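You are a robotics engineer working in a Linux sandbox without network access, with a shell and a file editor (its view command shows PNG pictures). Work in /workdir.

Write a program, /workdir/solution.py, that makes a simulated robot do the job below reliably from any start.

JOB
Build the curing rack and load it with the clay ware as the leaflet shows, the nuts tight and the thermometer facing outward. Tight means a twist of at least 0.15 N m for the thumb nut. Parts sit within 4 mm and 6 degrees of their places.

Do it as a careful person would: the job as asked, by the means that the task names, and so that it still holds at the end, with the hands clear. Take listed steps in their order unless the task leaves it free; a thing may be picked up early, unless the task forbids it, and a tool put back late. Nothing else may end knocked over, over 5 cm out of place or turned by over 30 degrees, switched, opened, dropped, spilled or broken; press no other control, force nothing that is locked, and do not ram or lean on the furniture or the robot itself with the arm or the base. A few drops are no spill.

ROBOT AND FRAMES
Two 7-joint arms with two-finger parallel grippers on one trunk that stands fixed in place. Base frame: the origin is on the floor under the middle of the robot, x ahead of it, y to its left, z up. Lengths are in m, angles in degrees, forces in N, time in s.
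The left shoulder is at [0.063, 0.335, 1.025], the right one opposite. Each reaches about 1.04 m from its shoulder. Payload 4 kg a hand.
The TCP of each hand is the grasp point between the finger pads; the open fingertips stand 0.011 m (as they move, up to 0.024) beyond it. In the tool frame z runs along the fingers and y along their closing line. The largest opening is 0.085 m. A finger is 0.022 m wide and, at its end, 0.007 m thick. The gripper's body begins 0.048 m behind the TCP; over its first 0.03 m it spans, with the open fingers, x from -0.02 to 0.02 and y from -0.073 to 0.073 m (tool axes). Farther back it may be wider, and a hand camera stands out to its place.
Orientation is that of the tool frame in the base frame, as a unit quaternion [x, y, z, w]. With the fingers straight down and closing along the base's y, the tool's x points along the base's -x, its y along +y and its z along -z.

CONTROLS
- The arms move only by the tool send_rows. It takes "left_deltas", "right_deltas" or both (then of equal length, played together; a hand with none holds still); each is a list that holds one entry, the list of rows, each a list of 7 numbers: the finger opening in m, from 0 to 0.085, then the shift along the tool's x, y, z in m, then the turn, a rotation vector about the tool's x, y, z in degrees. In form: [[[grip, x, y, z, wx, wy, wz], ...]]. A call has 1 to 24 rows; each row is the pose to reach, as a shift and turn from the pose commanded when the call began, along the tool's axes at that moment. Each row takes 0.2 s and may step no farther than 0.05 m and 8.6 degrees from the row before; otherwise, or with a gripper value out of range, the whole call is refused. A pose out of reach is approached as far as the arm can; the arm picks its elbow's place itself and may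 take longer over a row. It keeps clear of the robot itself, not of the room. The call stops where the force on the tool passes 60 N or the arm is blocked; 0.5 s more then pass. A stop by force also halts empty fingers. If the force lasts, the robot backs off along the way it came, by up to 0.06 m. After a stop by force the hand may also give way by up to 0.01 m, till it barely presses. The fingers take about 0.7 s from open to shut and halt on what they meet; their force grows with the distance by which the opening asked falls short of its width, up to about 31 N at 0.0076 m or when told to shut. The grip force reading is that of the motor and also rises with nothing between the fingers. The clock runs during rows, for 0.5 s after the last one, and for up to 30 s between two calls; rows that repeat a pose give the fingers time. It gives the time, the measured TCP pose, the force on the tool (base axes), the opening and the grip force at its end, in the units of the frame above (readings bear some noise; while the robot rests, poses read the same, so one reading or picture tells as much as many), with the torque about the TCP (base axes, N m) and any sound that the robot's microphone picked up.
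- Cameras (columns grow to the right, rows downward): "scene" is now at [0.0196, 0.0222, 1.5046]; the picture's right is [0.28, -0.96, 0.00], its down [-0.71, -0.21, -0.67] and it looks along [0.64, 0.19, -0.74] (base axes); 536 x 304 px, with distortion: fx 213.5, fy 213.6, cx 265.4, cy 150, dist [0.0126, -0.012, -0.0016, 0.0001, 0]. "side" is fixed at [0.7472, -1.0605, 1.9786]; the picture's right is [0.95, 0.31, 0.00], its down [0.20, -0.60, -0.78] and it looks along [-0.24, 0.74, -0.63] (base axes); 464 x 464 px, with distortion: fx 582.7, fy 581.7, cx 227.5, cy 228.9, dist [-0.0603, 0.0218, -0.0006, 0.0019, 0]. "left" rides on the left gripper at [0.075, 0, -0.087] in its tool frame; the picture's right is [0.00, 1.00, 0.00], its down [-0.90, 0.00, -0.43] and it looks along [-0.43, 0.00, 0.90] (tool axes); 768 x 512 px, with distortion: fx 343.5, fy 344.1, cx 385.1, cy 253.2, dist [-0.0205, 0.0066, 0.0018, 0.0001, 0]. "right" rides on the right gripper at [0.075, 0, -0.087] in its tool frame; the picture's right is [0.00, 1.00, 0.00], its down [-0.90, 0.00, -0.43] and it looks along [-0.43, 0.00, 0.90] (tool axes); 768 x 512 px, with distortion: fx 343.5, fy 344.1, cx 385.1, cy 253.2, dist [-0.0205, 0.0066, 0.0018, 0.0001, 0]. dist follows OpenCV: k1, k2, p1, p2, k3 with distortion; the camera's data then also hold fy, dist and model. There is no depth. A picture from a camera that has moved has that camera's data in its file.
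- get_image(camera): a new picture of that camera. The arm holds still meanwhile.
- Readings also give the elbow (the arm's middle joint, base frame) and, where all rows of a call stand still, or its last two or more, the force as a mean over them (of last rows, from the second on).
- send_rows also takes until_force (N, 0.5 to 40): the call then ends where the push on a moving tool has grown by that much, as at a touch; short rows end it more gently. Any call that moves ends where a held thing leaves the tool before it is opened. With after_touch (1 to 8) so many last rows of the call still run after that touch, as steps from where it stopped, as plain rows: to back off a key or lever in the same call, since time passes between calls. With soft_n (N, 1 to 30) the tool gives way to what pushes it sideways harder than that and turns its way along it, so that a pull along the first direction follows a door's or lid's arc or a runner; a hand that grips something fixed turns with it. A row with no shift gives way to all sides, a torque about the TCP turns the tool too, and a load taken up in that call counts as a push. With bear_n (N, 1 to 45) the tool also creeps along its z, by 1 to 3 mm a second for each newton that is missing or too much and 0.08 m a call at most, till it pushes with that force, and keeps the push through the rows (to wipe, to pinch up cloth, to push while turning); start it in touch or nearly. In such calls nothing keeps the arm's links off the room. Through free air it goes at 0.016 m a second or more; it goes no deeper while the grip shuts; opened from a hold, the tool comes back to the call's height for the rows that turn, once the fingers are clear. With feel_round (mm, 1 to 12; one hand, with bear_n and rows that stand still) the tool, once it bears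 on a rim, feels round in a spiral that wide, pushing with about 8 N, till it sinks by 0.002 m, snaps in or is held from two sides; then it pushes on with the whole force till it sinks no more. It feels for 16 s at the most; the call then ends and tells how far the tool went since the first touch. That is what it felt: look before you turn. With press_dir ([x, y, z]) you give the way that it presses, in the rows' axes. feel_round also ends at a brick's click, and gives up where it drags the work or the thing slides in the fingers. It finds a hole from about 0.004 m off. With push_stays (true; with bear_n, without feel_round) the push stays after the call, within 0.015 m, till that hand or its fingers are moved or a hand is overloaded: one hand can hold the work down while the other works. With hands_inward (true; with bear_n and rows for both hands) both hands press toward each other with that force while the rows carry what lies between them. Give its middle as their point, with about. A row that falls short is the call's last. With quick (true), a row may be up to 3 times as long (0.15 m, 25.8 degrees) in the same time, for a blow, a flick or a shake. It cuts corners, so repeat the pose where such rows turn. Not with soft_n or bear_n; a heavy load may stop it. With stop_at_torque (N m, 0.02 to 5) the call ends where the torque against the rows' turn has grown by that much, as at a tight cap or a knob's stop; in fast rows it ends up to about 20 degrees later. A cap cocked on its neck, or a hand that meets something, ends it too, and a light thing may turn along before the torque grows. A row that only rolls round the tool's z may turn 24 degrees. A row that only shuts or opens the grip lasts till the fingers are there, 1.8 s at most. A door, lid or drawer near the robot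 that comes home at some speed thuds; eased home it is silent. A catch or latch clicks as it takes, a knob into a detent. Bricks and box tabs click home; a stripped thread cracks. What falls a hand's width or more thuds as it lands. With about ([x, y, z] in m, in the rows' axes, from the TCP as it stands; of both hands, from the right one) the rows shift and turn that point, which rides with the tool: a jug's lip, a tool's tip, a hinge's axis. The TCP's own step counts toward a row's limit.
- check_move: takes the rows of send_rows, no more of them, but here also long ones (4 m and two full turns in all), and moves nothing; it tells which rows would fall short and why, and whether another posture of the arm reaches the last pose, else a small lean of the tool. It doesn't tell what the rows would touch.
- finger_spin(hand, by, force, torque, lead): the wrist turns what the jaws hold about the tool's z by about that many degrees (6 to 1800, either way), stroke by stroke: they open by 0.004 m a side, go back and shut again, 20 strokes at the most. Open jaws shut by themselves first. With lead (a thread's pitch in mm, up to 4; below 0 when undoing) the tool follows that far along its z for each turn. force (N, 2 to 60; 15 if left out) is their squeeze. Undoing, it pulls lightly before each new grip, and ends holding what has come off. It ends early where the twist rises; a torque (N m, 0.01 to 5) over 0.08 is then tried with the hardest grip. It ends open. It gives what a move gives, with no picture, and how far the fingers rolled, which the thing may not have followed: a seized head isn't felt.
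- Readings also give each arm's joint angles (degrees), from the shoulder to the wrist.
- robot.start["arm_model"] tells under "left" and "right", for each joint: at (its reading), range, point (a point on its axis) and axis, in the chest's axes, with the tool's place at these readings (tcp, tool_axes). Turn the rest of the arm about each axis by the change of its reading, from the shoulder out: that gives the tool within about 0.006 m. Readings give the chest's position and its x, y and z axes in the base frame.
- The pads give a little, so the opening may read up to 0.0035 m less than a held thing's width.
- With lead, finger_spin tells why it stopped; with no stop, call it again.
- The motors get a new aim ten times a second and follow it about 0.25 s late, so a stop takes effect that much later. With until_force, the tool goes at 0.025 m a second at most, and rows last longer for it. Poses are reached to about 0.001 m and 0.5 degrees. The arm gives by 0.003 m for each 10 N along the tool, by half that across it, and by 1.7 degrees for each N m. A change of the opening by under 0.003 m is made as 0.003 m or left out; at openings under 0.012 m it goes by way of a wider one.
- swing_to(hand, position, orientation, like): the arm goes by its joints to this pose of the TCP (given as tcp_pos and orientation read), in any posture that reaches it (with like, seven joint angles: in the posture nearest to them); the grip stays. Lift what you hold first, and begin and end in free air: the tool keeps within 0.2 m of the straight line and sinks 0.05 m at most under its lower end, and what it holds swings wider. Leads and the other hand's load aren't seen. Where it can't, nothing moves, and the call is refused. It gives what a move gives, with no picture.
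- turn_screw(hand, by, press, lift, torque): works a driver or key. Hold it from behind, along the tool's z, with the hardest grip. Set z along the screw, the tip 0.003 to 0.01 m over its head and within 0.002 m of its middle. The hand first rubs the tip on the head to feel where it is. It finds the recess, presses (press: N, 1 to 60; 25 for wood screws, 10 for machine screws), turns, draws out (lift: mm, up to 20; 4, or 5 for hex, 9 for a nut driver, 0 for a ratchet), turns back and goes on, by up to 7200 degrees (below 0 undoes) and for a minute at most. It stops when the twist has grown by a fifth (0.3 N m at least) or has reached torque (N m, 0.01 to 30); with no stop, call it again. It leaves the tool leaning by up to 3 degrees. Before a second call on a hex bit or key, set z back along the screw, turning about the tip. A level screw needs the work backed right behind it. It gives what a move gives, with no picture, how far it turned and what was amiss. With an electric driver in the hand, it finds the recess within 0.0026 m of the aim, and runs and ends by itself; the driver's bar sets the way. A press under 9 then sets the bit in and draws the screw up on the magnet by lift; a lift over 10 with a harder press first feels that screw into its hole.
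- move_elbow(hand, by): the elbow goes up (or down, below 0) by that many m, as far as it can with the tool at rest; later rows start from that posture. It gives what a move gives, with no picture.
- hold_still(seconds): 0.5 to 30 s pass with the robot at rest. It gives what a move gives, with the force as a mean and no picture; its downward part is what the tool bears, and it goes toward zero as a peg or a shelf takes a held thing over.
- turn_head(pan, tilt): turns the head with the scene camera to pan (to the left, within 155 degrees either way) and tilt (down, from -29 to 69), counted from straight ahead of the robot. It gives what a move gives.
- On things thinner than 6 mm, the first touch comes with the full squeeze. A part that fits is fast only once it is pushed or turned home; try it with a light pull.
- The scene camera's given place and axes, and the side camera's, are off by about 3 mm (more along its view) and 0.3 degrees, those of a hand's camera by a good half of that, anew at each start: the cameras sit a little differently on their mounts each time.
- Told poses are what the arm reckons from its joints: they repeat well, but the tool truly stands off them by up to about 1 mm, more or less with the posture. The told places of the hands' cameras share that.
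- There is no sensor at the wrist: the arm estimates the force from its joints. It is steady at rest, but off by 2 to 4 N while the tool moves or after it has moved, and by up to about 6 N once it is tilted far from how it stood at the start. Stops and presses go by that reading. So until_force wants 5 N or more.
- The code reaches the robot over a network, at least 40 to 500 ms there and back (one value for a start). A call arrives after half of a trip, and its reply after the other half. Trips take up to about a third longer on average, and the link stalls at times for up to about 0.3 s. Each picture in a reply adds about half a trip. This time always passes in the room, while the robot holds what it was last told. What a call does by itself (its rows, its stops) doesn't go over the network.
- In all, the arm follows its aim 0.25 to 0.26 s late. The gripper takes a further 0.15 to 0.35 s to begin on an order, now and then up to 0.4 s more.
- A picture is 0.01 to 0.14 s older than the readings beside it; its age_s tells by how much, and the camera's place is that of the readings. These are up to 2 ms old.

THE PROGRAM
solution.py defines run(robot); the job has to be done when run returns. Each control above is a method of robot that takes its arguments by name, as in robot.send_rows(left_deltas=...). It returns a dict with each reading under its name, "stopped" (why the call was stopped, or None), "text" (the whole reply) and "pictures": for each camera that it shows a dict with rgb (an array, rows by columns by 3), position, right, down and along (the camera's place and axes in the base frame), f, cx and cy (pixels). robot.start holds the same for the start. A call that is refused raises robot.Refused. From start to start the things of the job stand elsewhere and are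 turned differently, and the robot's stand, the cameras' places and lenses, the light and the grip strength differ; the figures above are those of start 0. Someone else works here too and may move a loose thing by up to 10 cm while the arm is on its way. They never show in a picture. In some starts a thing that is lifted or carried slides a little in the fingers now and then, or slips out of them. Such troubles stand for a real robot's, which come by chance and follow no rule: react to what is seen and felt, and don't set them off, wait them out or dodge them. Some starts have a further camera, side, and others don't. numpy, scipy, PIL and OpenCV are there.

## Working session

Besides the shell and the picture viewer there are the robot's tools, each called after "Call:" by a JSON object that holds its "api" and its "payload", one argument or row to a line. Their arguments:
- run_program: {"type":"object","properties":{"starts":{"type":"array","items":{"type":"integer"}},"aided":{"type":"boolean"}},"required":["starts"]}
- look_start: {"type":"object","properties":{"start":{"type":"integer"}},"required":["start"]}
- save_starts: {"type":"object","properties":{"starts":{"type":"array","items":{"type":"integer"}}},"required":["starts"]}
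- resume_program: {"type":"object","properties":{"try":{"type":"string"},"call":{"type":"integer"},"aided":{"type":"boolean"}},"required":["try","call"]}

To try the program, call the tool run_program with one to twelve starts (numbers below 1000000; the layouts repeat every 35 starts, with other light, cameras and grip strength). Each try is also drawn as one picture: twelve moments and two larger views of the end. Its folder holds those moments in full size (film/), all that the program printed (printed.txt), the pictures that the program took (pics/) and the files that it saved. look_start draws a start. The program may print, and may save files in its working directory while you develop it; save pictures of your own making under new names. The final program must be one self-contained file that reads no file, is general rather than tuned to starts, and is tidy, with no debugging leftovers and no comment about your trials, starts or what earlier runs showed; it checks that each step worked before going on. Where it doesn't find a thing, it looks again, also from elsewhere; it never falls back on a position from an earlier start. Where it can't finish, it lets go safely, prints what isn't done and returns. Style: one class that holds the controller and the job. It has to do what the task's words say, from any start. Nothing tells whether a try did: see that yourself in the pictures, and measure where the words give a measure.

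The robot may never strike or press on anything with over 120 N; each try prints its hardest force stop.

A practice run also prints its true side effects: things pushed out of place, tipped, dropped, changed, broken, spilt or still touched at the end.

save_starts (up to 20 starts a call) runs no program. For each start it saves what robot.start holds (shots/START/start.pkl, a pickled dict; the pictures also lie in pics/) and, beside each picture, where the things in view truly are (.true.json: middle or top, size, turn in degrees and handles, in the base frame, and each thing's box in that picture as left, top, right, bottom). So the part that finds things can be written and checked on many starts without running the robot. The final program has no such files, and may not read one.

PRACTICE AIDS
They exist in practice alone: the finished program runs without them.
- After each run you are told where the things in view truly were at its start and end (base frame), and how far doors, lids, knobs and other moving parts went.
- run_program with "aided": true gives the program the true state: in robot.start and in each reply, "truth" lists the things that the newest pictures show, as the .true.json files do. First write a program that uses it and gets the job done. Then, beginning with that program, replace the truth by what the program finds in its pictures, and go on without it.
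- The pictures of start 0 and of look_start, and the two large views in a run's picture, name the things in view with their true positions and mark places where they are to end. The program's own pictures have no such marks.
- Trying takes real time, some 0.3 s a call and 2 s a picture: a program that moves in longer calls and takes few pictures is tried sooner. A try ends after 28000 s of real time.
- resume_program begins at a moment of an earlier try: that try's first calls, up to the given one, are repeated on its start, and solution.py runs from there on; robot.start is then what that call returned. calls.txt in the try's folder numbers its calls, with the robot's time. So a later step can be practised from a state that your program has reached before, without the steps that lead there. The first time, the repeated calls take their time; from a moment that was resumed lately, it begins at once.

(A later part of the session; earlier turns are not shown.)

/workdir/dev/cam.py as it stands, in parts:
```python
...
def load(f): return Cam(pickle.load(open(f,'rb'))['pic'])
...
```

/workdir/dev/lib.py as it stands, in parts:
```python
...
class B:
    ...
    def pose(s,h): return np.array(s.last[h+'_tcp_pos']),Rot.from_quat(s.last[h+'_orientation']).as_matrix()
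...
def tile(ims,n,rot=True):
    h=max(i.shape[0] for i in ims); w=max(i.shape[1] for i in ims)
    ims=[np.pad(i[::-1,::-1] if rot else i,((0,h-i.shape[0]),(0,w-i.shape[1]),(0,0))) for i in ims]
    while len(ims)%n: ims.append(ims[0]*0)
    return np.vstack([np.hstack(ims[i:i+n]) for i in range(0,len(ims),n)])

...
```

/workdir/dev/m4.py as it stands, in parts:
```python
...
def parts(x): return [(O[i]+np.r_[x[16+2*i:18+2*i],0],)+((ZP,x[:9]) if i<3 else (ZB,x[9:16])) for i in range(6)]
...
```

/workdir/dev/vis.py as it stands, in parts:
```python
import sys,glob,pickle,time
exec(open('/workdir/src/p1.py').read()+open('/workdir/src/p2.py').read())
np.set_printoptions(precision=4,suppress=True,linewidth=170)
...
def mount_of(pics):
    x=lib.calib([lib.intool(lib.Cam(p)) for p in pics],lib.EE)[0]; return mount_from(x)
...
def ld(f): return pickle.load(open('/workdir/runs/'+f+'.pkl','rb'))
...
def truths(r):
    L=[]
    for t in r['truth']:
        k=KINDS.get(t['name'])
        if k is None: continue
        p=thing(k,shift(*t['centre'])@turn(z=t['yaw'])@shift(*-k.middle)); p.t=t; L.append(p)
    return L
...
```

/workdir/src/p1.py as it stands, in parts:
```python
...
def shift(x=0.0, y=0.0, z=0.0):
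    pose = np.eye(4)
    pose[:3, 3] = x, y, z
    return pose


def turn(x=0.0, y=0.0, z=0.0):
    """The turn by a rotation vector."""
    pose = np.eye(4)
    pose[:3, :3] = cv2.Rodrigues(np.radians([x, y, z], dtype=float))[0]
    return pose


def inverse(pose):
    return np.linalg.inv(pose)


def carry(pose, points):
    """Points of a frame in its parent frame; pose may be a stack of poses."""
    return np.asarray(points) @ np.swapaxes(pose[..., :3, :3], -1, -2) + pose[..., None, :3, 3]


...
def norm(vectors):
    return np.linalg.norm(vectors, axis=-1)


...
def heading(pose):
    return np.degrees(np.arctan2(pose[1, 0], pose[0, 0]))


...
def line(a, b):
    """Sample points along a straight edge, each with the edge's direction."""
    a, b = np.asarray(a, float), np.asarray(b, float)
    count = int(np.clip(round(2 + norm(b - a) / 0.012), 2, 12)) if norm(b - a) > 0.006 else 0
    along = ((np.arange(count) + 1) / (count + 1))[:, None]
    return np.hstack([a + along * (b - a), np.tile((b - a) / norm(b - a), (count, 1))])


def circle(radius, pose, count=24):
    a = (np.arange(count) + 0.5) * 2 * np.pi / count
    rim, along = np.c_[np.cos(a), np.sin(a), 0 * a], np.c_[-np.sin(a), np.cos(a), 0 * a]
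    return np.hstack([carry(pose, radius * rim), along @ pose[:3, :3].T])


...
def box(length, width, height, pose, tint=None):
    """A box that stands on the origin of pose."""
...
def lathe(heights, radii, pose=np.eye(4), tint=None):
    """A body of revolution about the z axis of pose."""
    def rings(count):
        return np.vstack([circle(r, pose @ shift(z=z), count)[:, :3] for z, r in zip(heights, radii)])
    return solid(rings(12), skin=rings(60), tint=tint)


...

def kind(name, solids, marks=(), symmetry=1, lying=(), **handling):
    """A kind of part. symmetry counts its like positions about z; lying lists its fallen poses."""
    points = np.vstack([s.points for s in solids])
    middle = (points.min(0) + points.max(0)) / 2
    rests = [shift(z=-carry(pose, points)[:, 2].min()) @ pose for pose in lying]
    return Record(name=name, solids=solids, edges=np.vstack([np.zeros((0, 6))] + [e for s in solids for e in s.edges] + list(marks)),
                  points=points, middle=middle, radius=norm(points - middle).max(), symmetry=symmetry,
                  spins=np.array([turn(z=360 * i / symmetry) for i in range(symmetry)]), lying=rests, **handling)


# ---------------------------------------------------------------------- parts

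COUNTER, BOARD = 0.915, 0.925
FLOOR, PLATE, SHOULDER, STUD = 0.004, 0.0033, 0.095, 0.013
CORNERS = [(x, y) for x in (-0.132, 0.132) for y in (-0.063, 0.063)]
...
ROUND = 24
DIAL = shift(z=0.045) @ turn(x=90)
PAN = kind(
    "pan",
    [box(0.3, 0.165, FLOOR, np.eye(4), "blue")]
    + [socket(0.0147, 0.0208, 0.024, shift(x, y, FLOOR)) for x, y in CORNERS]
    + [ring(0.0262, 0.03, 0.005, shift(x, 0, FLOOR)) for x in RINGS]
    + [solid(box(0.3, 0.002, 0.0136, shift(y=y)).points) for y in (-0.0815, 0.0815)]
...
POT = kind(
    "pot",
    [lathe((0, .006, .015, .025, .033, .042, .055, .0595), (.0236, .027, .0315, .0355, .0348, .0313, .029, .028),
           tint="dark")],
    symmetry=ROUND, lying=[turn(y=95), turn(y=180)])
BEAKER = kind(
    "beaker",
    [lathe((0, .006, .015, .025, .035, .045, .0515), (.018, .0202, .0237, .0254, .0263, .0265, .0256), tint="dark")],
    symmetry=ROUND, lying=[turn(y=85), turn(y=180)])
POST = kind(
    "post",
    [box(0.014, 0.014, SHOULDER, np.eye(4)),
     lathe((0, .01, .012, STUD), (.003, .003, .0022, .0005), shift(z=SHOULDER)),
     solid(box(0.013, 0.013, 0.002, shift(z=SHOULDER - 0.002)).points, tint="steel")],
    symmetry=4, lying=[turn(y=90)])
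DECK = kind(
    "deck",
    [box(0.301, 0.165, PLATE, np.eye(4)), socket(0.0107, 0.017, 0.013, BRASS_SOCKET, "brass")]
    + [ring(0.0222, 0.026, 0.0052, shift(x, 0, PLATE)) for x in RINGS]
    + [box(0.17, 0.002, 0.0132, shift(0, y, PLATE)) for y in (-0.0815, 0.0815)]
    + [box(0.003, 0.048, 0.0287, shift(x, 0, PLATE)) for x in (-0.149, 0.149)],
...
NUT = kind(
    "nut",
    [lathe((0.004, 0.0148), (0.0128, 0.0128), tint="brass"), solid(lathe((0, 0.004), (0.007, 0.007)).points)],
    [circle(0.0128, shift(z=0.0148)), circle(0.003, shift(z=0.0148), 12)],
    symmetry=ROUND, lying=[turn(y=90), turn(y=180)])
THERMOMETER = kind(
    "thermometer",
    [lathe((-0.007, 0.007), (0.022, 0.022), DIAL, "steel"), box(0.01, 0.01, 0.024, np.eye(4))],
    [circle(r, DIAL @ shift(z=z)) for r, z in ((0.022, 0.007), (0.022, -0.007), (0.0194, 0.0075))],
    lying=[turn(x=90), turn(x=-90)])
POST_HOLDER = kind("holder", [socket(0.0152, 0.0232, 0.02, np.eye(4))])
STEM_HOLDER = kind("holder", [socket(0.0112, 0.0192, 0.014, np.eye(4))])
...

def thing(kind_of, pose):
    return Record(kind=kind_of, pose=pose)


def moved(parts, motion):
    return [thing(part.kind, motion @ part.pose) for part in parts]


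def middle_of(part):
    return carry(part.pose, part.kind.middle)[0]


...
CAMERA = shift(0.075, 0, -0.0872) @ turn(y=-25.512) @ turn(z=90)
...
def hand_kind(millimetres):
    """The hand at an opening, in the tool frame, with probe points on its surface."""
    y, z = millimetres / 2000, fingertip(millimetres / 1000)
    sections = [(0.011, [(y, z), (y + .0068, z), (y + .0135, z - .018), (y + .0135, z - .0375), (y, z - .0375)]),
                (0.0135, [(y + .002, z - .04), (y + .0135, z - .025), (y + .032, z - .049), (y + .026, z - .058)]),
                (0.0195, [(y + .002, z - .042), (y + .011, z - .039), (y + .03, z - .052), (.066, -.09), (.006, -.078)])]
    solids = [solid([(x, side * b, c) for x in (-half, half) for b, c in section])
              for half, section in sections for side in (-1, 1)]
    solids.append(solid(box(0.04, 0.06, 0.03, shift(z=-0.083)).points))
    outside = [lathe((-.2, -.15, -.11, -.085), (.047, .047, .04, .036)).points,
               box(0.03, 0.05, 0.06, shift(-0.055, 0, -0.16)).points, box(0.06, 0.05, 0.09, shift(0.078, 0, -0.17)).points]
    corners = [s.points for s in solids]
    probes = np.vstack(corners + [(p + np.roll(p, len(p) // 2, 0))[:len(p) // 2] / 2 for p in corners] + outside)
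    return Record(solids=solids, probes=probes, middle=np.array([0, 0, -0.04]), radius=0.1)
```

View /workdir/dev/a.png

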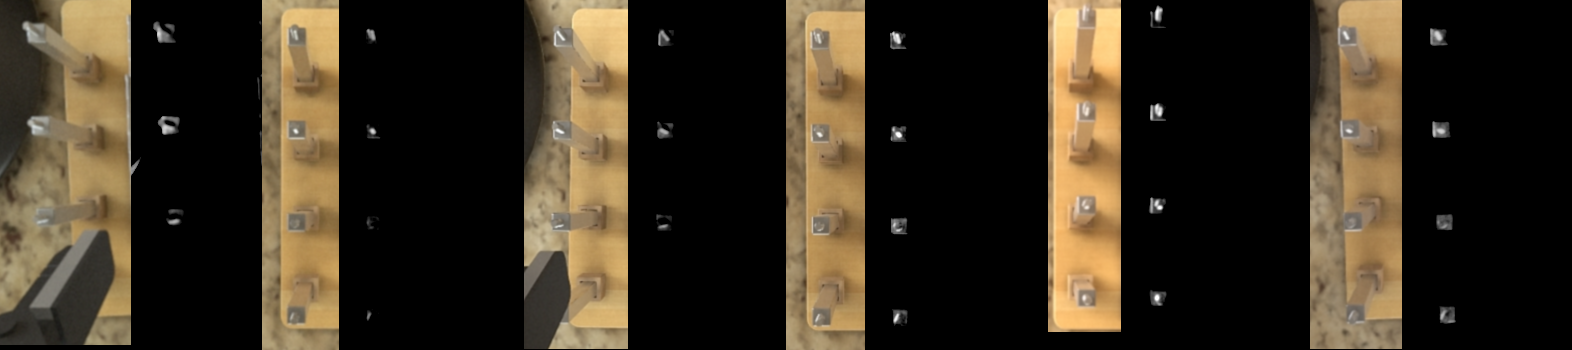

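```bash
cd /workdir; df -h . | tail -1; ls runs/018_start37/pics | head -5; cat runs/018_start37/pics/*.json | head -c 600; echo; grep thermometer dev/all.txt | awk '{print $NF}' | tr '\n' ' '
python3 - <<'E'
s=open('src/p1.py').read()
s=s.replace("0.012), 2, 12))","0.012), 2, 24))")
a=s.index('def kind('); b=s.index('# ---------------------------------------------------------------------- parts')
s=s[:a]+'''def kind(name, solids, marks=(), symmetry=1, lying=(), **handling):
    """A kind of part. symmetry counts its like positions about z; lying lists its fallen poses."""
    points = np.vstack([s.points for s in solids])
    middle = (points.min(0) + points.max(0)) / 2
    return Record(name=name, solids=solids, points=points, middle=middle, radius=norm(points - middle).max(),
                  planes=np.vstack([s.planes for s in solids]),
                  first_points=np.cumsum([0] + [len(s.points) for s in solids[:-1]]),
                  first_planes=np.cumsum([0] + [len(s.planes) for s in solids[:-1]]),
                  edges=np.vstack([np.zeros((0, 6))] + [e for s in solids for e in s.edges] + list(marks)),
                  symmetry=symmetry, spins=[turn(z=360 * i / symmetry) for i in range(symmetry)],
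                  lying=[shift(z=-carry(pose, points)[:, 2].min()) @ pose for pose in lying], **handling)


'''+s[b:]
s=s.replace('''((0.022, 0.007), (0.022, -0.007), (0.0194, 0.0075))],''','''((0.022, 0.007), (0.022, -0.007), (0.0194, 0.0075))]
    + [circle(0.0014, DIAL @ shift(z=0.0075), 8)],''')
s=s.replace('''def thing(kind_of, pose):
    return Record(kind=kind_of, pose=pose)''','''def thing(kind_of, pose, base=None):
    """A part at a pose; base is the part that it is fitted into."""
    return Record(kind=kind_of, pose=pose, base=base)''')
a=s.index('    outside = [lathe('); 
s=s[:a]+'''    return kind("hand", solids)


WRIST = kind("wrist", [lathe((-.33, -.15, -.11, -.085), (.05, .047, .04, .036)),
                       box(0.03, 0.05, 0.06, shift(-0.055, 0, -0.16)), box(0.06, 0.05, 0.09, shift(0.078, 0, -0.17))])
FINGER_EDGES = [  # of one open finger, in mm, with the darker side always the same; and their sample counts
    ((10.5, -48.42, 8.62), (10.49, -41.86, 8.52), 3), ((6.85, -42.48, 11.41), (-5.52, -42.43, 11.34), 4),
    ((-11.22, -42.65, 6.84), (-11.43, -42.75, -24.49), 8), ((10.65, -44.2, -24.6), (10.45, -44.33, 6.98), 8),
    ((10.64, -49.29, 0.62), (10.66, -49.16, 7.67), 3), ((10.38, -48.7, -25.36), (10.45, -44.31, -25.25), 3),
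    ((11.79, -33.41, -43.1), (11.8, -24.2, -53.85), 8), ((17.06, -13.19, -51.99), (17.09, -7.06, -52.01), 5),
    ((18.3, -6.22, -52.91), (15.72, -0.6, -52.94), 4)]


'''
s=s.replace('"""The hand at an opening, in the tool frame, with probe points on its surface."""','"""The fingers and the palm at an opening, in the tool frame."""')
open('src/p1.py','w').write(s)
E
cat > src/p2.py <<'E'
# ------------------------------------------------------------------- pictures


def make_view(picture, opening=None, mount=np.eye(4)):
    """A picture, undistorted, with its projection; for a hand's camera also the hand at this opening."""
    told = shift(*picture["position"])
    told[:3, :3] = Rotation.from_matrix(np.array([picture["right"], picture["down"], picture["along"]]).T).as_matrix()
    lens = np.array([[picture["f"], 0, picture["cx"]], [0, picture.get("fy", picture["f"]), picture["cy"]], [0, 0, 1]])
    rgb = np.ascontiguousarray(picture["rgb"][..., :3], np.float32)
    maps = cv2.initUndistortRectifyMap(lens, np.array(picture.get("dist", [0] * 5), float), None, lens,
                                       rgb.shape[1::-1], cv2.CV_32FC1)
    rgb = cv2.GaussianBlur(cv2.remap(rgb, *maps, cv2.INTER_CUBIC, borderMode=cv2.BORDER_REPLICATE), (0, 0), 0.7)
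    view = Record(rgb=np.maximum(rgb, 0), lens=lens, projection=lens @ inverse(told @ mount)[:3],
                  eye=(told @ mount)[:3, 3], tool=told @ inverse(CAMERA), maps={})
    view.dx, view.dy = (cv2.Sobel(view.rgb, -1, i, 1 - i, scale=0.125) for i in (1, 0))
    view.hand = [] if opening is None else [thing(hand_kind(round(opening * 1000)), view.tool)]
    view.clear = uncovered(view, view.hand)
    return view


def project(view, points):
    image = points @ view.projection[:, :3].T + view.projection[:, 3]
    return image[..., :2] / np.maximum(image[..., 2:], 0.005)


def sample(image, pixels):
    """Values of an image at a two-dimensional array of pixels; zero outside it."""
    return cv2.remap(image, np.clip(pixels, -9, 9999).astype(np.float32), None, cv2.INTER_LINEAR)


def uncovered(view, parts):
    """The mask of the pixels that none of the parts covers."""
    mask = np.zeros(view.rgb.shape[:2], np.uint8)
    mask[4:-4, 4:-4] = 1
    for part in parts:
        for piece in part.kind.solids:
            outline = cv2.convexHull(project(view, carry(part.pose, piece.points)).clip(-9999, 9999).astype(np.int32))
            cv2.fillConvexPoly(mask, outline, 0)
            cv2.polylines(mask, [outline], True, 0, 9)
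    return mask


def camera_mount(views):
    """How a hand's camera sits off its told place, from the edges of the open fingers."""
    edges = np.vstack([np.c_[np.linspace(a, b, 49)[np.linspace(1, 47, n).round().astype(int)],
                             np.tile(np.subtract(b, a), (n, 1))] for a, b, n in FINGER_EDGES]) / 1000
    edges = np.vstack([edges, edges * [1, -1, 1, -1, 1, -1]])
    spread = np.array([0.001, 0.001, 0.002, 0.09, 0.09, 0.09, 0.3])

    def mount(x):
        return shift(*x[:3]) @ turn(*x[3:6])

    def pixels(x, ahead=0.0):
        image = carry(inverse(CAMERA @ mount(x)), edges[:, :3] + ahead * edges[:, 3:]) @ views[0].lens.T
        return image[:, :2] / image[:, 2:]

    def rises(view, x, steps):
        places = pixels(x)[:, None] + steps[:, None] * normals[:, None]
        return sample(view.dx, places).mean(2) * normals[:, :1] + sample(view.dy, places).mean(2) * normals[:, 1:]

    x, rows = np.zeros(7), np.arange(len(edges))
    normals = (pixels(x, 0.01) - pixels(x))[:, ::-1] * [1, -1]
    normals /= norm(normals)[:, None]
    slopes = np.stack([((pixels(1e-4 * way) - pixels(x)) * normals).sum(1) / 1e-4 for way in np.eye(7)[:3]])
    profiles = np.mean([rises(view, x, np.arange(-40, 40.1, 0.5)).clip(0, 10) for view in views], 0)
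    grid = np.array(list(itertools.product(*[np.arange(-r, r + 0.1, 0.4) / 1000 for r in (5, 5, 8)])))
    x[:3] = grid[profiles[rows, (2 * (grid @ slopes + 40)).round().astype(int).clip(0, 160)].sum(1).argmax()]
    for reach in (2.5, 1.5):
        steps, start = np.arange(-reach - 0.5, reach + 0.6, 0.5), pixels(x)
        profiles = np.array([rises(view, x, steps) for view in views])
        best = profiles[..., 1:-1].argmax(2) + 1
        a, b, c = (np.take_along_axis(profiles, best[..., None] + i, 2)[..., 0] for i in (-1, 0, 1))
        offsets, sure = steps[best] + 0.25 * (a - c) / np.minimum(a - 2 * b + c, -1e-6), (b > 2.5) & (b >= a) & (b >= c)
        x = least_squares(lambda y: np.r_[(((pixels(y) - start) * normals).sum(1) + y[6] - offsets)[sure],
                                          np.tile(0.1 * y / spread, 40 * len(views))],
                          x, loss="cauchy", f_scale=0.4, x_scale=spread).x
    return mount(x)


def hidden(view, points, part, margin):
    """Which points the part, grown by the margin, hides from the camera."""
    def nearby(body):
        along = np.clip(((body.middle - local) * sight).sum(1) / (sight * sight).sum(1), 0, 1)
        return np.flatnonzero(norm(local + along[:, None] * sight - body.middle) < body.radius + abs(margin))

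    back = inverse(part.pose)
    local = carry(back, points)
    sight = carry(back, view.eye) - local
    near, found = nearby(part.kind), np.zeros(len(points), bool)
    if len(near):
        normals, offsets = part.kind.planes[:, :3].T, part.kind.planes[:, 3] - margin
        rate = sight[near] @ normals + 1e-12
        cross = -(local[near] @ normals + offsets) / rate
        enter = np.maximum.reduceat(np.where(rate < 0, cross, 0), part.kind.first_planes, 1).clip(0)
        found[near] = (enter < np.minimum.reduceat(np.where(rate > 0, cross, 1), part.kind.first_planes, 1)).any(1)
    return found


def silhouette(view, points, count):
    """Evenly spaced points of the outline of a convex cloud, each with the outline's direction."""
    pixels = project(view, points).astype(np.float32)
    order = cv2.convexHull(pixels, returnPoints=False)[:, 0]
    order = np.r_[order, order[0]]
    length = np.r_[0, np.cumsum(norm(np.diff(pixels[order], axis=0)))]
    count = int(np.clip(length[-1] / 4, 8, count))
    steps = ((np.arange(count) + 0.5) * length[-1] / count + [[0], [-1.5], [1.5]]) % (length[-1] + 1e-6)
    here, before, after = np.stack([np.interp(steps, length, points[order, i]) for i in range(3)], 2)
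    return np.hstack([here, (after - before) / (norm(after - before)[:, None] + 1e-12)])


def visible_edges(view, parts, others=None):
    """Points on the parts' edges that the camera sees, and the edges' normals in the picture.

    With others given, what these, the hand and the picture's border hide is left out as well."""
    edges = []
    for part in parts:
        edges.append(np.hstack([carry(part.pose, part.kind.edges[:, :3]), part.kind.edges[:, 3:] @ part.pose[:3, :3].T]))
        edges += [silhouette(view, carry(part.pose, piece.skin), 64) for piece in part.kind.solids if piece.skin is not None]
    edges = np.vstack(edges)
    points = edges[:, :3]
    pixels = project(view, points)
    along = project(view, points + 1e-4 * edges[:, 3:]) - pixels
    seen = norm(along) > 0.02 * 1e-4 * view.lens[0, 0] / norm(points - view.eye)
    blockers = [(part, -0.0005) for part in parts]
    if others is not None:
        seen &= ((pixels > 5) & (pixels < np.array(view.rgb.shape[1::-1]) - 6)).all(1)
        blockers += [(part, 0.001) for part in view.hand + others]
    for part, margin in blockers:
        if seen.any():
            seen[seen] = ~hidden(view, points[seen], part, margin)
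    along = along[seen] / norm(along[seen])[:, None]
    return points[seen], np.c_[along[:, 1], -along[:, 0]]


def nearest_edges(view, points, normals, reach):
    """For each point, how many pixels along its normal the best picture edge lies, and its strength."""
    steps = np.arange(-reach - 0.5, reach + 0.6, 0.5)
    pixels = project(view, points)[:, None] + steps[:, None] * normals[:, None]
    dx, dy = sample(view.dx, pixels), sample(view.dy, pixels)
    nx, ny = normals[:, 0, None, None], normals[:, 1, None, None]
    across, aside = norm(dx * nx + dy * ny), norm(dy * nx - dx * ny)
    inner = across[:, 1:-1]
    peak = (inner >= across[:, 2:]) & (inner > across[:, :-2]) & (aside[:, 1:-1] < 0.6 * inner)
    merit = peak * np.sqrt(inner) * np.exp(-(steps[1:-1] / reach) ** 2)
    rows, best = np.arange(len(points)), merit.argmax(1) + 1
    a, b, c = (across[rows, best + i] for i in (-1, 0, 1))
    return steps[best] + 0.25 * (a - c) / np.minimum(a - 2 * b + c, -1e-6), b * peak.any(1)


def fit(view, parts, others, freedom, reaches=(5, 3, 2, 2), pivot=None, focus=1.0):
    """Moves the parts as one body onto the picture's edges.

    freedom is the likely size of the shift along and the turn about each axis of the pivot; edges farther from
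    it than focus count less. Returns the motion, its quality (0 to about 2) and the share of edges in view."""
    pivot = shift(*middle_of(parts[0])) if pivot is None else pivot
    scale = np.r_[freedom[:3], np.radians(freedom[3:])]
    total, motion = np.zeros(6), np.eye(4)
    for reach in (*reaches, None):
        points, normals = visible_edges(view, moved(parts, motion), others)
        if len(points) < 8:
            return Record(motion=motion, quality=0.0, share=0.0)
        offsets, strength = nearest_edges(view, points, normals, reach or 2)
        if reach is None:
            break
        pixels, arms = project(view, points), points - carry(motion, pivot[:3, 3])
        ways = [pivot[:3, i] for i in range(3)] + [np.cross(pivot[:3, i], arms) for i in range(3)]
        slopes = np.stack([((project(view, points + 1e-5 * way) - pixels) * normals).sum(1) for way in ways], 1) * scale / 1e-5
        step, trust = np.zeros(6), np.minimum(strength / 8, 1) / (1 + (norm(arms) / focus) ** 2)
        for spread in (reach, reach / 2, reach / 4, reach / 4):
            weights = trust / (1 + ((offsets - slopes @ step) / spread) ** 2)
            step = np.linalg.solve(slopes.T @ (slopes * weights[:, None]) + np.eye(6), slopes.T @ (weights * offsets) - total)
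        total += step
        motion = pivot @ shift(*(total * scale)[:3]) @ turn(*np.degrees(total * scale)[3:]) @ inverse(pivot)
    match = np.mean(np.minimum(strength / 4, 1) * (abs(offsets) < 1.2))
    likeness = scan(view, thing(parts[0].kind, motion @ parts[0].pose), points, normals, np.zeros((1, 3)), 1.5)[0]
    return Record(motion=motion, quality=match + likeness,
                  share=len(points) / max(len(visible_edges(view, moved(parts, motion))[0]), 1))


def direction_map(view, blur):
    """Edge directions as doubled angles, so that texture averages out; and where the view is clear."""
    if blur not in view.maps:
        xx, yy, xy = ((a * b) @ np.ones(3, np.float32) for a, b in
                      ((view.dx, view.dx), (view.dy, view.dy), (view.dx, view.dy)))
        weight = view.clear / (xx + yy + 30)
        layers = cv2.merge([(xx - yy) * weight, 2 * xy * weight, view.clear.astype(np.float32)])
        view.maps[blur] = cv2.GaussianBlur(layers, (0, 0), blur)
    return view.maps[blur]


def tint_map(view, tint):
    """How well each pixel has the tint (0 to 1) against the picture's usual colour; and where the view is clear."""
    if tint not in view.maps:
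        logs = np.log(view.rgb + 6)
        red, green, blue = cv2.split(logs - np.median(logs[::4, ::4][view.clear[::4, ::4] > 0], axis=0).astype(np.float32))
        value = {"dark": (-0.5 - green) / 0.5,
                 "blue": (blue - red - 0.45) / 0.3,
                 "brass": (green - blue - 0.3) / 0.3,
                 "steel": np.minimum((blue - red + 0.15) / 0.4, (green + 0.8) / 0.3)}[tint]
        view.maps[tint] = cv2.merge([np.clip(value, 0, 1) * view.clear, view.clear.astype(np.float32)])
    return view.maps[tint]


def scan(view, part, points, normals, offsets, blur):
    """How well the picture shows these edges, and the part's tint within its outline, at each of the offsets."""
    moves = (view.projection[:, :3] @ offsets.T).astype(np.float32)[:, None]

    def values(image, places):
        u, v, w = (view.projection[:, :3] @ places.T + view.projection[:, 3:]).astype(np.float32)[..., None] + moves
        w = 1 / np.maximum(w, 0.02)
        return cv2.remap(image, u * w, v * w, cv2.INTER_LINEAR)

    found, (nx, ny) = values(direction_map(view, blur), points), normals.T.astype(np.float32)
    score = (nx * nx - ny * ny) @ found[..., 0] + 2 * nx * ny @ found[..., 1]
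    score /= np.maximum(found[..., 2].sum(0), 0.6 * len(points))
    for piece in part.kind.solids:
        if piece.tint:
            middle = carry(part.pose, piece.middle)
            spokes = silhouette(view, carry(part.pose, piece.points), 12)[:, :3] - middle
            for weight, length in ((0.6, 0.7), (-0.6, 1.15 + 0.004 / norm(spokes)[:, None])):
                tinted, clear = values(tint_map(view, piece.tint), middle + length * spokes).sum(0).T
                score += weight * tinted / np.maximum(clear, 0.4 * len(spokes))
    return score


def sightings(view, parts, guesses, half, count, mask=None):
    """The most promising motions of the parts within half a square's side of each of the guessed ones.

    With a mask, only places count where the part's middle falls on it."""
    part = parts[0]
    blur = 4.0 if part.kind.radius > 0.1 else 1.5
    stride = 1.5 * blur * max(view.eye[2] - middle_of(part)[2], 0.15) / view.lens[0, 0]
    steps = np.linspace(-half, half, 1 + 2 * int(np.ceil(half / stride)))
    offsets = np.stack(np.meshgrid(steps, steps, 0), -1).reshape(-1, 3)
    peaks = []
    for guess in guesses:
        group, scores = moved(parts, guess), np.zeros(len(offsets), np.float32)
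        usable = scores == 0 if mask is None else sample(mask, project(view, middle_of(group[0]) + offsets)[None])[0] > 0
        points, normals = visible_edges(view, group) if usable.any() else ((), ())
        if len(points):
            few = np.linspace(0, len(points) - 1, min(len(points), 50 if mask is not None else 200)).astype(int)
            scores[usable] = scan(view, group[0], points[few], normals[few], offsets[usable], blur)
            scores *= scores == cv2.dilate(scores.reshape(len(steps), -1), np.ones((5, 5))).ravel()
            peaks += [(scores[i], shift(*offsets[i]) @ guess) for i in np.argsort(-scores)[:3] if scores[i] > 0]
    kept = []
    for _, motion in sorted(peaks, key=lambda peak: -peak[0]):
        points = carry(motion @ part.pose, part.kind.points)
        if all(norm(points - other).max() > 3 * stride for _, other in kept):
            kept.append((motion, points))
            if len(kept) == count:
                break
    return [motion for motion, _ in kept]


def yaw_step(part):
    return 4.0 if part.kind.radius > 0.04 and norm(part.kind.points[:, :2]).max() > 0.1 else 15.0


def is_round(part):
    return part.kind.symmetry == ROUND and abs(part.pose[2, 2]) > 0.8


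def locate(view, parts, others, half=0.01, sweep=0.0):
    """Finds parts that lie level within half of their poses and turned by no more than sweep."""
    part, count = parts[0], 0 if is_round(parts[0]) else int(sweep / yaw_step(parts[0]))
    pivot = shift(*middle_of(part))
    guesses = [pivot @ turn(z=i * yaw_step(part)) @ inverse(pivot) for i in range(-count, count + 1)]
    results = []
    for guess in [np.eye(4)] + sightings(view, parts, guesses, half, 2 if count == 0 else 3):
        result = fit(view, moved(parts, guess), others, [0.004, 0.004, 0.0005, 0, 0, 0 if is_round(part) else yaw_step(part)],
                     (6, 4, 3, 2, 2) if part.kind.radius > 0.1 else (4, 3, 2))
        result.motion = result.motion @ guess
        results.append(result)
    return max(results, key=lambda result: result.quality)


def find(views, parts, known, number):
    """Searches the views for like groups of parts, given as one stands at the origin. Returns rated motions."""
    part, large = parts[0], parts[0].kind.radius > 0.1
    period = 360 / part.kind.symmetry if part.pose[2, 2] > 0.8 else 360
    yaws = [0] if is_round(part) else np.arange(0, period, yaw_step(part) * (1 if large else 1.5))
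    half = 0.5 if large else 0.05
    tiles = [(0.5, 0.1)] if large else list(itertools.product(np.arange(0.25, 0.9, 0.1), np.arange(-0.6, 0.8, 0.1)))
    rough = []
    for view in views:
        mask = uncovered(view, view.hand + known)
        shown = [tile for tile in tiles if large or mask_meets(view, mask, middle_of(part) + (*tile, 0), half)]
        guesses = [shift(*tile) @ turn(z=yaw) for tile in shown for yaw in yaws]
        for guess in sightings(view, parts, guesses, half, 4 if large else 10, mask):
            result = fit(view, moved(parts, guess), known, [0.004, 0.004, 0, 0, 0, 0 if is_round(part) else yaw_step(part)],
                         (6, 4, 2) if large else (3, 2))
            rough.append((result.quality * min(2 * result.share, 1), result.motion @ guess))
    rated = []
    for _, guess in apart(rough, part, 0.01)[:2 * number + 3]:
        group = moved(parts, guess)
        results = [locate(view, group, known, 0.008, min(period / 2, 8 if large else 45)) for view in views
                   if mask_meets(view, view.clear, middle_of(group[0]), 0)]
        results = [result for result in results if result.share > 0.5]
        if results:
            best = max(results, key=lambda result: result.quality)
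            rated.append((sum(result.quality for result in results) / (len(results) + 0.2), best.motion @ guess))
    return apart(rated, part, part.kind.radius * 0.6)


def mask_meets(view, mask, middle, half):
    """Whether some of a level square around the middle falls on the mask."""
    points = middle + np.array(list(itertools.product((-half, 0, half), (-half, 0, half), (0,))))
    return sample(mask, project(view, points)[None]).any()


def apart(rated, part, distance):
    """The rated motions, best first, without those that put the part near a better one."""
    kept = []
    for rating, motion in sorted(rated, key=lambda pair: -pair[0]):
        if all(norm(carry(motion - other, middle_of(part)))[0] > distance for _, other in kept):
            kept.append((rating, motion))
    return kept


E
cd dev; cat > t6.py <<'E'
from vis import *
def load_start(st):
    V=[];TT={}
    for h in ('right','left'):
        ds=[ld(f'018_start{st}/{h}{i}') for i in range(4)]
        M=camera_mount([make_view(d['pic'],.085) for d in ds[:2]])
        if st==37: print(M-mount_of([d['pic'] for d in ds[:2]]))
        for d in ds[:3]: V.append(make_view(d['pic'],.085,M))
        for d in ds:
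            for p in truths(d['r']): TT[tuple(p.t['centre'])]=p
    return V,list(TT.values())
if __name__=='__main__':
  for st in map(int,sys.argv[1:]):
    V,T=load_start(st); known=[]
    for k,N in ((PAN,1),(DECK,1),(POT,3),(BEAKER,3),(THERMOMETER,1),(NUT,4),(POST,4)):
        t0=time.time(); z=shift(z=COUNTER if k is PAN else BOARD); G=[thing(k,z)]+[thing(h,z) for h in {'post':[POST_HOLDER],'thermometer':[STEM_HOLDER]}.get(k.name,[])]
        out=[]
        for i,(sc,m) in enumerate(find(V,G,known,N)[:N+1]):
            p=moved(G,m)[0]; tt=[t for t in T if t.kind is k]; t=min(tt,key=lambda t:norm(middle_of(t)-middle_of(p))); e=norm(middle_of(t)-middle_of(p))
            a=(heading(t.pose)-heading(p.pose)+180/k.symmetry)%(360/k.symmetry)-180/k.symmetry
            out.append(('| ' if i==N else '')+(f'{sc:.2f}({e*1000:.0f},{a:.0f})' if k.symmetry<9 else f'{sc:.2f}({e*1000:.0f})'))
            if i<N: known+=moved(G,m)
        print(f' {k.name:7.7s} {st} {time.time()-t0:.1f}s',' '.join(out))
E
export OMP_NUM_THREADS=1 OPENBLAS_NUM_THREADS=1; (python3 t6.py 37 40 43 49 50 52 > o1.txt & python3 t6.py 54 57 59 62 66 68 > o2.txt; wait); cat o1.txt o2.txt | sort -s -k1,1 | cut -c1-130
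```

```text
/dev/vda        252G  2.3G   79G   3% /
000_left.json
000_left.png
000_right.json
000_right.png
000_scene.json
{"position": [0.3281, 0.2235, 1.2178], "right": [0.0027, 1.0, -0.0009], "down": [0.9019, -0.002, 0.432], "along": [0.432, -0.002, -0.9019], "f": 343.5, "cx": 385.1, "cy": 253.2, "fy": 344.1, "dist": [-0.0205, 0.0066, 0.0018, 0.0001, 0], "model": "radial", "age_s": 0.041}{"position": [0.2557, -0.5519, 1.2941], "right": [0.0037, 1.0, 0.0007], "down": [0.9002, -0.0036, 0.4354], "along": [0.4354, -0.0011, -0.9002], "f": 343.5, "cx": 385.1, "cy": 253.2, "fy": 344.1, "dist": [-0.0205, 0.0066, 0.0018, 0.0001, 0], "model": "radial", "age_s": 0.026}{"position": [0.0281, 0.0156, 1.5172], "right": [0.182
(0.731,-0.290,-91) (0.719,-0.383,-89) (0.729,-0.265,-88) (0.730,-0.408,-90) (0.730,-0.358,-90) (0.730,-0.258,-90) (0.727,-0.363,-90) (0.731,-0.383,-92) (0.735,-0.389,-90) (0.716,-0.335,-92) (0.711,-0.337,-91) (0.708,-0.336,-91) (0.730,-0.361,-87) (0.712,-0.433,-95) (0.729,-0.468,-87) (0.733,-0.479,-89) (0.710,-0.322,-90) (0.730,-0.323,-88) (0.715,-0.436,-93) (0.763,-0.429,-93) (0.769,-0.473,-90) (0.702,-0.270,-88) (0.770,-0.480,-88) (0.728,-0.372,-88) (0.735,-0.360,-90) (0.732,-0.470,-90) (0.721,-0.384,-91) (0.730,-0.358,-90) (0.709,-0.480,-94) (0.730,-0.308,-90) (0.730,-0.458,-90) (0.780,-0.408,-90) (0.707,-0.331,-93) (0.718,-0.363,-86) (0.721,-0.380,-93) (0.731,-0.290,-91) (0.719,-0.383,-89) (0.731,-0.290,-91)  [ 0.0001  0.      0.      0.    ]
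 [ 0.      0.      0.      0.    ]]
 [ 0.      0.      0.      0.    ]]
 [-0.      0.     -0.0001  0.    ]
 [-0.0001  0.     -0.      0.    ]
 [-0.0001  0.0001  0.     -0.    ]
 beaker  37 1.2s 2.18(2) 1.97(5) 1.82(3) | 0.87(283)
 beaker  40 1.0s 2.13(2) 1.84(1) 1.66(10) | 0.93(291)
 beaker  43 0.9s 2.14(2) 2.08(2) 1.68(1) | 0.87(475)
 beaker  49 1.0s 2.13(1) 1.98(1) 1.77(2) | 0.81(847)
 beaker  50 0.9s 2.21(1) 2.08(2) 1.88(2) | 0.73(554)
 beaker  52 0.8s 2.06(2) 1.74(2) 1.50(10) | 0.76(376)
 beaker  54 1.1s 2.14(1) 2.03(1) 1.82(1) | 0.78(846)
 beaker  57 1.0s 2.10(3) 1.98(5) 1.77(3) | 0.87(917)
 beaker  59 1.0s 2.13(2) 1.75(2) 1.64(10) | 0.88(237)
 beaker  62 0.9s 2.12(1) 2.05(1) 1.72(1) | 0.89(458)
 beaker  66 1.0s 2.18(2) 1.85(2) 1.78(2) | 0.91(863)
 beaker  68 1.0s 2.18(1) 1.69(2) 1.60(11) | 0.87(294)
 deck    37 8.3s 1.59(2,-0) | 0.68(721,0)
 deck    40 7.9s 1.69(1,-0) | 0.81(143,-178)
 deck    43 6.5s 1.84(2,0) | 0.67(141,-171)
 deck    49 6.7s 1.74(2,-0) | 0.79(141,-175)
 deck    50 8.2s 1.86(1,0) | 0.78(142,-172)
 deck    52 6.6s 1.77(1,0) | 0.75(718,-11)
 deck    54 7.8s 1.87(1,-1) | 0.79(714,1)
 deck    57 7.7s 1.90(1,-0) | 0.86(143,179)
 deck    59 6.3s 1.82(2,-0) | 0.77(698,-4)
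 deck    62 6.7s 1.66(0,0) | 0.80(142,-166)
 deck    66 7.2s 1.81(2,-0) | 0.73(142,-172)
 deck    68 6.5s 1.81(1,0) | 0.79(728,-5)
 nut     37 1.3s 1.92(2) 1.89(1) 1.80(3) 1.74(61) | 0.64(374)
 nut     40 1.1s 1.93(2) 1.93(1) 1.91(2) 1.83(57) | 0.66(641)
 nut     43 1.1s 1.98(3) 1.94(2) 1.94(2) 1.69(59) | 0.74(919)
 nut     49 1.0s 1.90(2) 1.89(2) 1.88(58) 1.77(2) | 0.61(901)
 nut     50 1.0s 1.91(1) 1.89(1) 1.75(1) 1.74(59) | 0.66(205)
 nut     52 1.0s 1.94(2) 1.94(1) 1.88(1) 1.61(59) | 0.68(1006)
 nut     54 1.4s 1.87(2) 1.85(2) 1.66(1) 1.63(56) | 0.67(381)
 nut     57 1.5s 1.82(3) 1.82(3) 1.74(3) 1.68(61) | 0.65(889)
 nut     59 1.1s 1.90(2) 1.88(1) 1.84(2) 1.59(59) | 0.73(884)
 nut     62 1.1s 1.75(2) 1.73(2) 1.66(57) 1.61(2) | 0.82(890)
 nut     66 1.1s 1.69(2) 1.69(2) 1.68(2) 1.51(60) | 0.67(905)
 nut     68 1.1s 1.97(3) 1.93(1) 1.90(1) 1.81(59) | 0.72(895)
 pan     37 5.9s 1.81(3,0) | 0.45(151,23)
 pan     40 5.4s 1.81(3,0)
 pan     43 4.5s 1.85(3,0) | 0.63(106,87)
 pan     49 4.7s 1.80(1,0) | 0.70(127,77)
 pan     50 5.4s 1.85(2,-1) | 0.68(106,85)
 pan     52 4.1s 1.79(1,-0) | 0.64(119,-82)
 pan     54 6.1s 1.86(1,-0) | 0.64(107,-86)
 pan     57 4.8s 1.72(2,0)
 pan     59 4.3s 1.82(2,-0) | 0.61(172,8)
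 pan     62 4.9s 1.75(2,-0) | 0.37(178,86)
 pan     66 5.0s 1.83(2,-0) | 0.51(120,-81)
 pan     68 4.7s 1.74(1,-0)
 post    37 3.5s 1.26(3,-0) 1.23(2,-1) 1.22(2,-1) 1.19(2,-2) | 0.73(976,-12)
 post    40 2.6s 1.44(1,0) 1.38(1,1) 1.16(0,-0) 1.11(0,-2) | 0.73(316,2)
 post    43 2.9s 1.27(1,0) 1.26(1,-4) 1.09(2,-4) 1.08(1,-5) | 0.70(535,19)
 post    49 3.2s 1.43(2,-0) 1.41(1,-1) 1.35(2,3) 1.32(2,1) | 0.64(820,-2)
 post    50 3.2s 1.54(0,-2) 1.52(1,-1) 1.37(0,1) 1.29(1,2) | 0.66(266,25)
 post    52 3.3s 1.38(1,1) 1.32(1,-2) 1.30(0,-0) 1.21(1,1) | 0.86(252,-1)
 post    54 3.8s 1.51(1,-1) 1.44(1,2) 1.26(0,-0) 0.71(527,-17) | 0.70(868,-1)
 post    57 3.0s 1.57(1,2) 1.56(1,1) 1.46(0,-1) 1.37(0,2) | 0.65(862,5)
 post    59 3.0s 1.47(2,-1) 1.43(2,-0) 1.27(2,1) 1.13(2,0) | 0.72(578,17)
 post    62 3.0s 1.27(2,2) 1.25(1,0) 1.21(0,1) 0.90(1,2) | 0.77(602,-0)
 post    66 3.1s 1.46(2,-2) 1.30(1,-3) 1.27(2,-4) 1.25(1,-0) | 0.79(298,-0)
 post    68 2.5s 1.35(2,-2) 1.32(2,-2) 1.15(2,-2) 1.12(1,-1) | 0.69(222,0)
 pot     37 1.4s 2.15(3) 1.79(4) 1.65(5) | 1.20(406)
 pot     40 1.0s 2.19(1) 2.09(1) 1.96(1) | 1.18(104)
 pot     43 0.9s 2.13(1) 1.77(2) 1.55(10) | 0.99(87)
 pot     49 1.0s 2.18(2) 1.97(2) 1.68(5) | 1.05(101)
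 pot     50 1.0s 2.13(1) 1.93(2) 1.71(4) | 1.08(26)
 pot     52 1.0s 2.17(2) 2.15(2) 1.95(2) | 0.93(95)
 pot     54 1.1s 2.13(1) 2.11(1) 1.74(1) | 1.11(85)
 pot     57 1.1s 2.17(3) 2.16(2) 1.54(15) | 1.10(117)
 pot     59 0.9s 2.23(1) 2.15(2) 1.81(2) | 0.98(141)
 pot     62 1.0s 2.07(1) 2.02(1) 1.78(1) | 0.97(111)
 pot     66 1.0s 2.17(2) 1.95(2) 1.87(3) | 0.93(135)
 pot     68 1.0s 2.25(2) 2.16(1) 1.99(2) | 0.98(95)
 thermom 37 10.6s 1.49(3,1) | 0.89(482,-93)
 thermom 40 9.4s 1.52(2,2) | 0.77(163,90)
 thermom 43 8.2s 1.15(2,-1) | 0.88(499,-179)
 thermom 49 8.6s 1.19(2,-2) | 1.07(939,-163)
 thermom 50 8.7s 1.32(1,-2) | 0.82(1071,-29)
 thermom 52 6.6s 1.32(2,-0) | 0.99(640,-180)
 thermom 54 9.4s 1.23(900,90) | 1.22(2,-4)
 thermom 57 9.3s 1.20(3,-2) | 1.16(569,-175)
 thermom 59 7.5s 1.37(1,1) | 0.85(575,179)
 thermom 62 8.4s 1.27(2,-1) | 0.76(910,71)
 thermom 66 7.6s 1.29(2,-1) | 1.28(1048,-88)
 thermom 68 7.5s 1.43(2,-1) | 0.79(503,-73)
[[ 0.      0.0001 -0.0001  0.    ]
[[-0.      0.      0.0001 -0.    ]
```

```bash
cd /workdir; ls runs/018_start37/pics/*.png | wc -l; head -12 runs/018_start37/calls.txt | cut -c1-200; python3 - <<'E'
import pickle
d=pickle.load(open('runs/018_start37/left1.pkl','rb')); print({k:v for k,v in d['r'].items() if k not in('truth',)}); print({k:v for k,v in d['last'].items() if k not in('truth','text')})
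E
grep -n "feel_round\|bear_n" runs/01[0-4]_start3/solution.py | grep -v "def " | cut -c1-260 | head
```

```text
13
1 7.7 s swing_to
2 14.8 s swing_to
3 15.1 s get_image
4 16.6 s send_rows
5 16.9 s get_image
6 18.9 s send_rows
7 19.3 s get_image
8 22.0 s send_rows
9 22.4 s get_image
10 25.4 s send_rows
11 25.9 s get_image
12 27.4 s send_rows
{'stopped': None, 'text': 'taken', 'taken': ''}
{'stopped': None, 'clock': 30.0, 'left_tcp_pos': [0.5484, 0.4797, 1.1692], 'left_orientation': [0.976, -0.001, 0.216, 0.0], 'left_ft_force': [-0.9, 1.4, -1.3], 'left_ft_torque': [-0.42, -0.28, -0.25], 'left_width': 0.0853, 'left_gripper_force': 0.0, 'left_joint angles': [-27.9, 10.3, -6.3, 77.7, -8.5, 68.9, 23.4], 'left_elbow': [0.1239, 0.3702, 1.4389], 'right_tcp_pos': [0.3279, -0.4503, 1.169], 'right_orientation': [0.976, -0.002, 0.218, 0.0], 'right_ft_force': [0.3, 1.6, 0.6], 'right_ft_torque': [-0.06, 0.0, -0.16], 'right_width': 0.0853, 'right_gripper_force': 0.1, 'right_joint angles': [22.3, -27.0, 32.2, 104.6, 10.1, 73.6, 9.1], 'right_elbow': [-0.112, -0.407, 1.4009], "left joints allow a turn about the tool's z of": [160.0, -200.0], 'chest position': [0.0002, -0.0001, 1.0248], 'chest axes': [[1.0, -0.0001, 0.0], [0.0001, 1.0, 0.0], [0.0, 0.0, 1.0]], 'head pan, tilt': [10.5, 39.2]}
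runs/010_start3/solution.py:187:        b.last=robot.send_rows(left_deltas=[[[0,0,0,0,0,0,0]]*3],bear_n=12,feel_round=4); b.show(h,'feel'); print(b.last['text'][:300].split('clock')[0]); b.view(h,f'pin{k}'); b.tr('post',g); b.tr('pan')
runs/011_start3/solution.py:187:        b.last=robot.send_rows(left_deltas=[[[0,0,0,0,0,0,0]]*3],bear_n=12,feel_round=4); b.show(h,'feel'); print(b.last['text'][:300].split('clock')[0]); b.view(h,f'pin{k}'); b.tr('post',g); b.tr('pan')
runs/014_start3/solution.py:206:        roll(b,h,100,10,bear_n=5,stop_at_torque=.3); b.show(h,'roll'); b.view(h,f'nroll{k}'); b.tr('nut',g); b.tr('post',g); print(b.last['right_joint angles'],b.tool[0])
```

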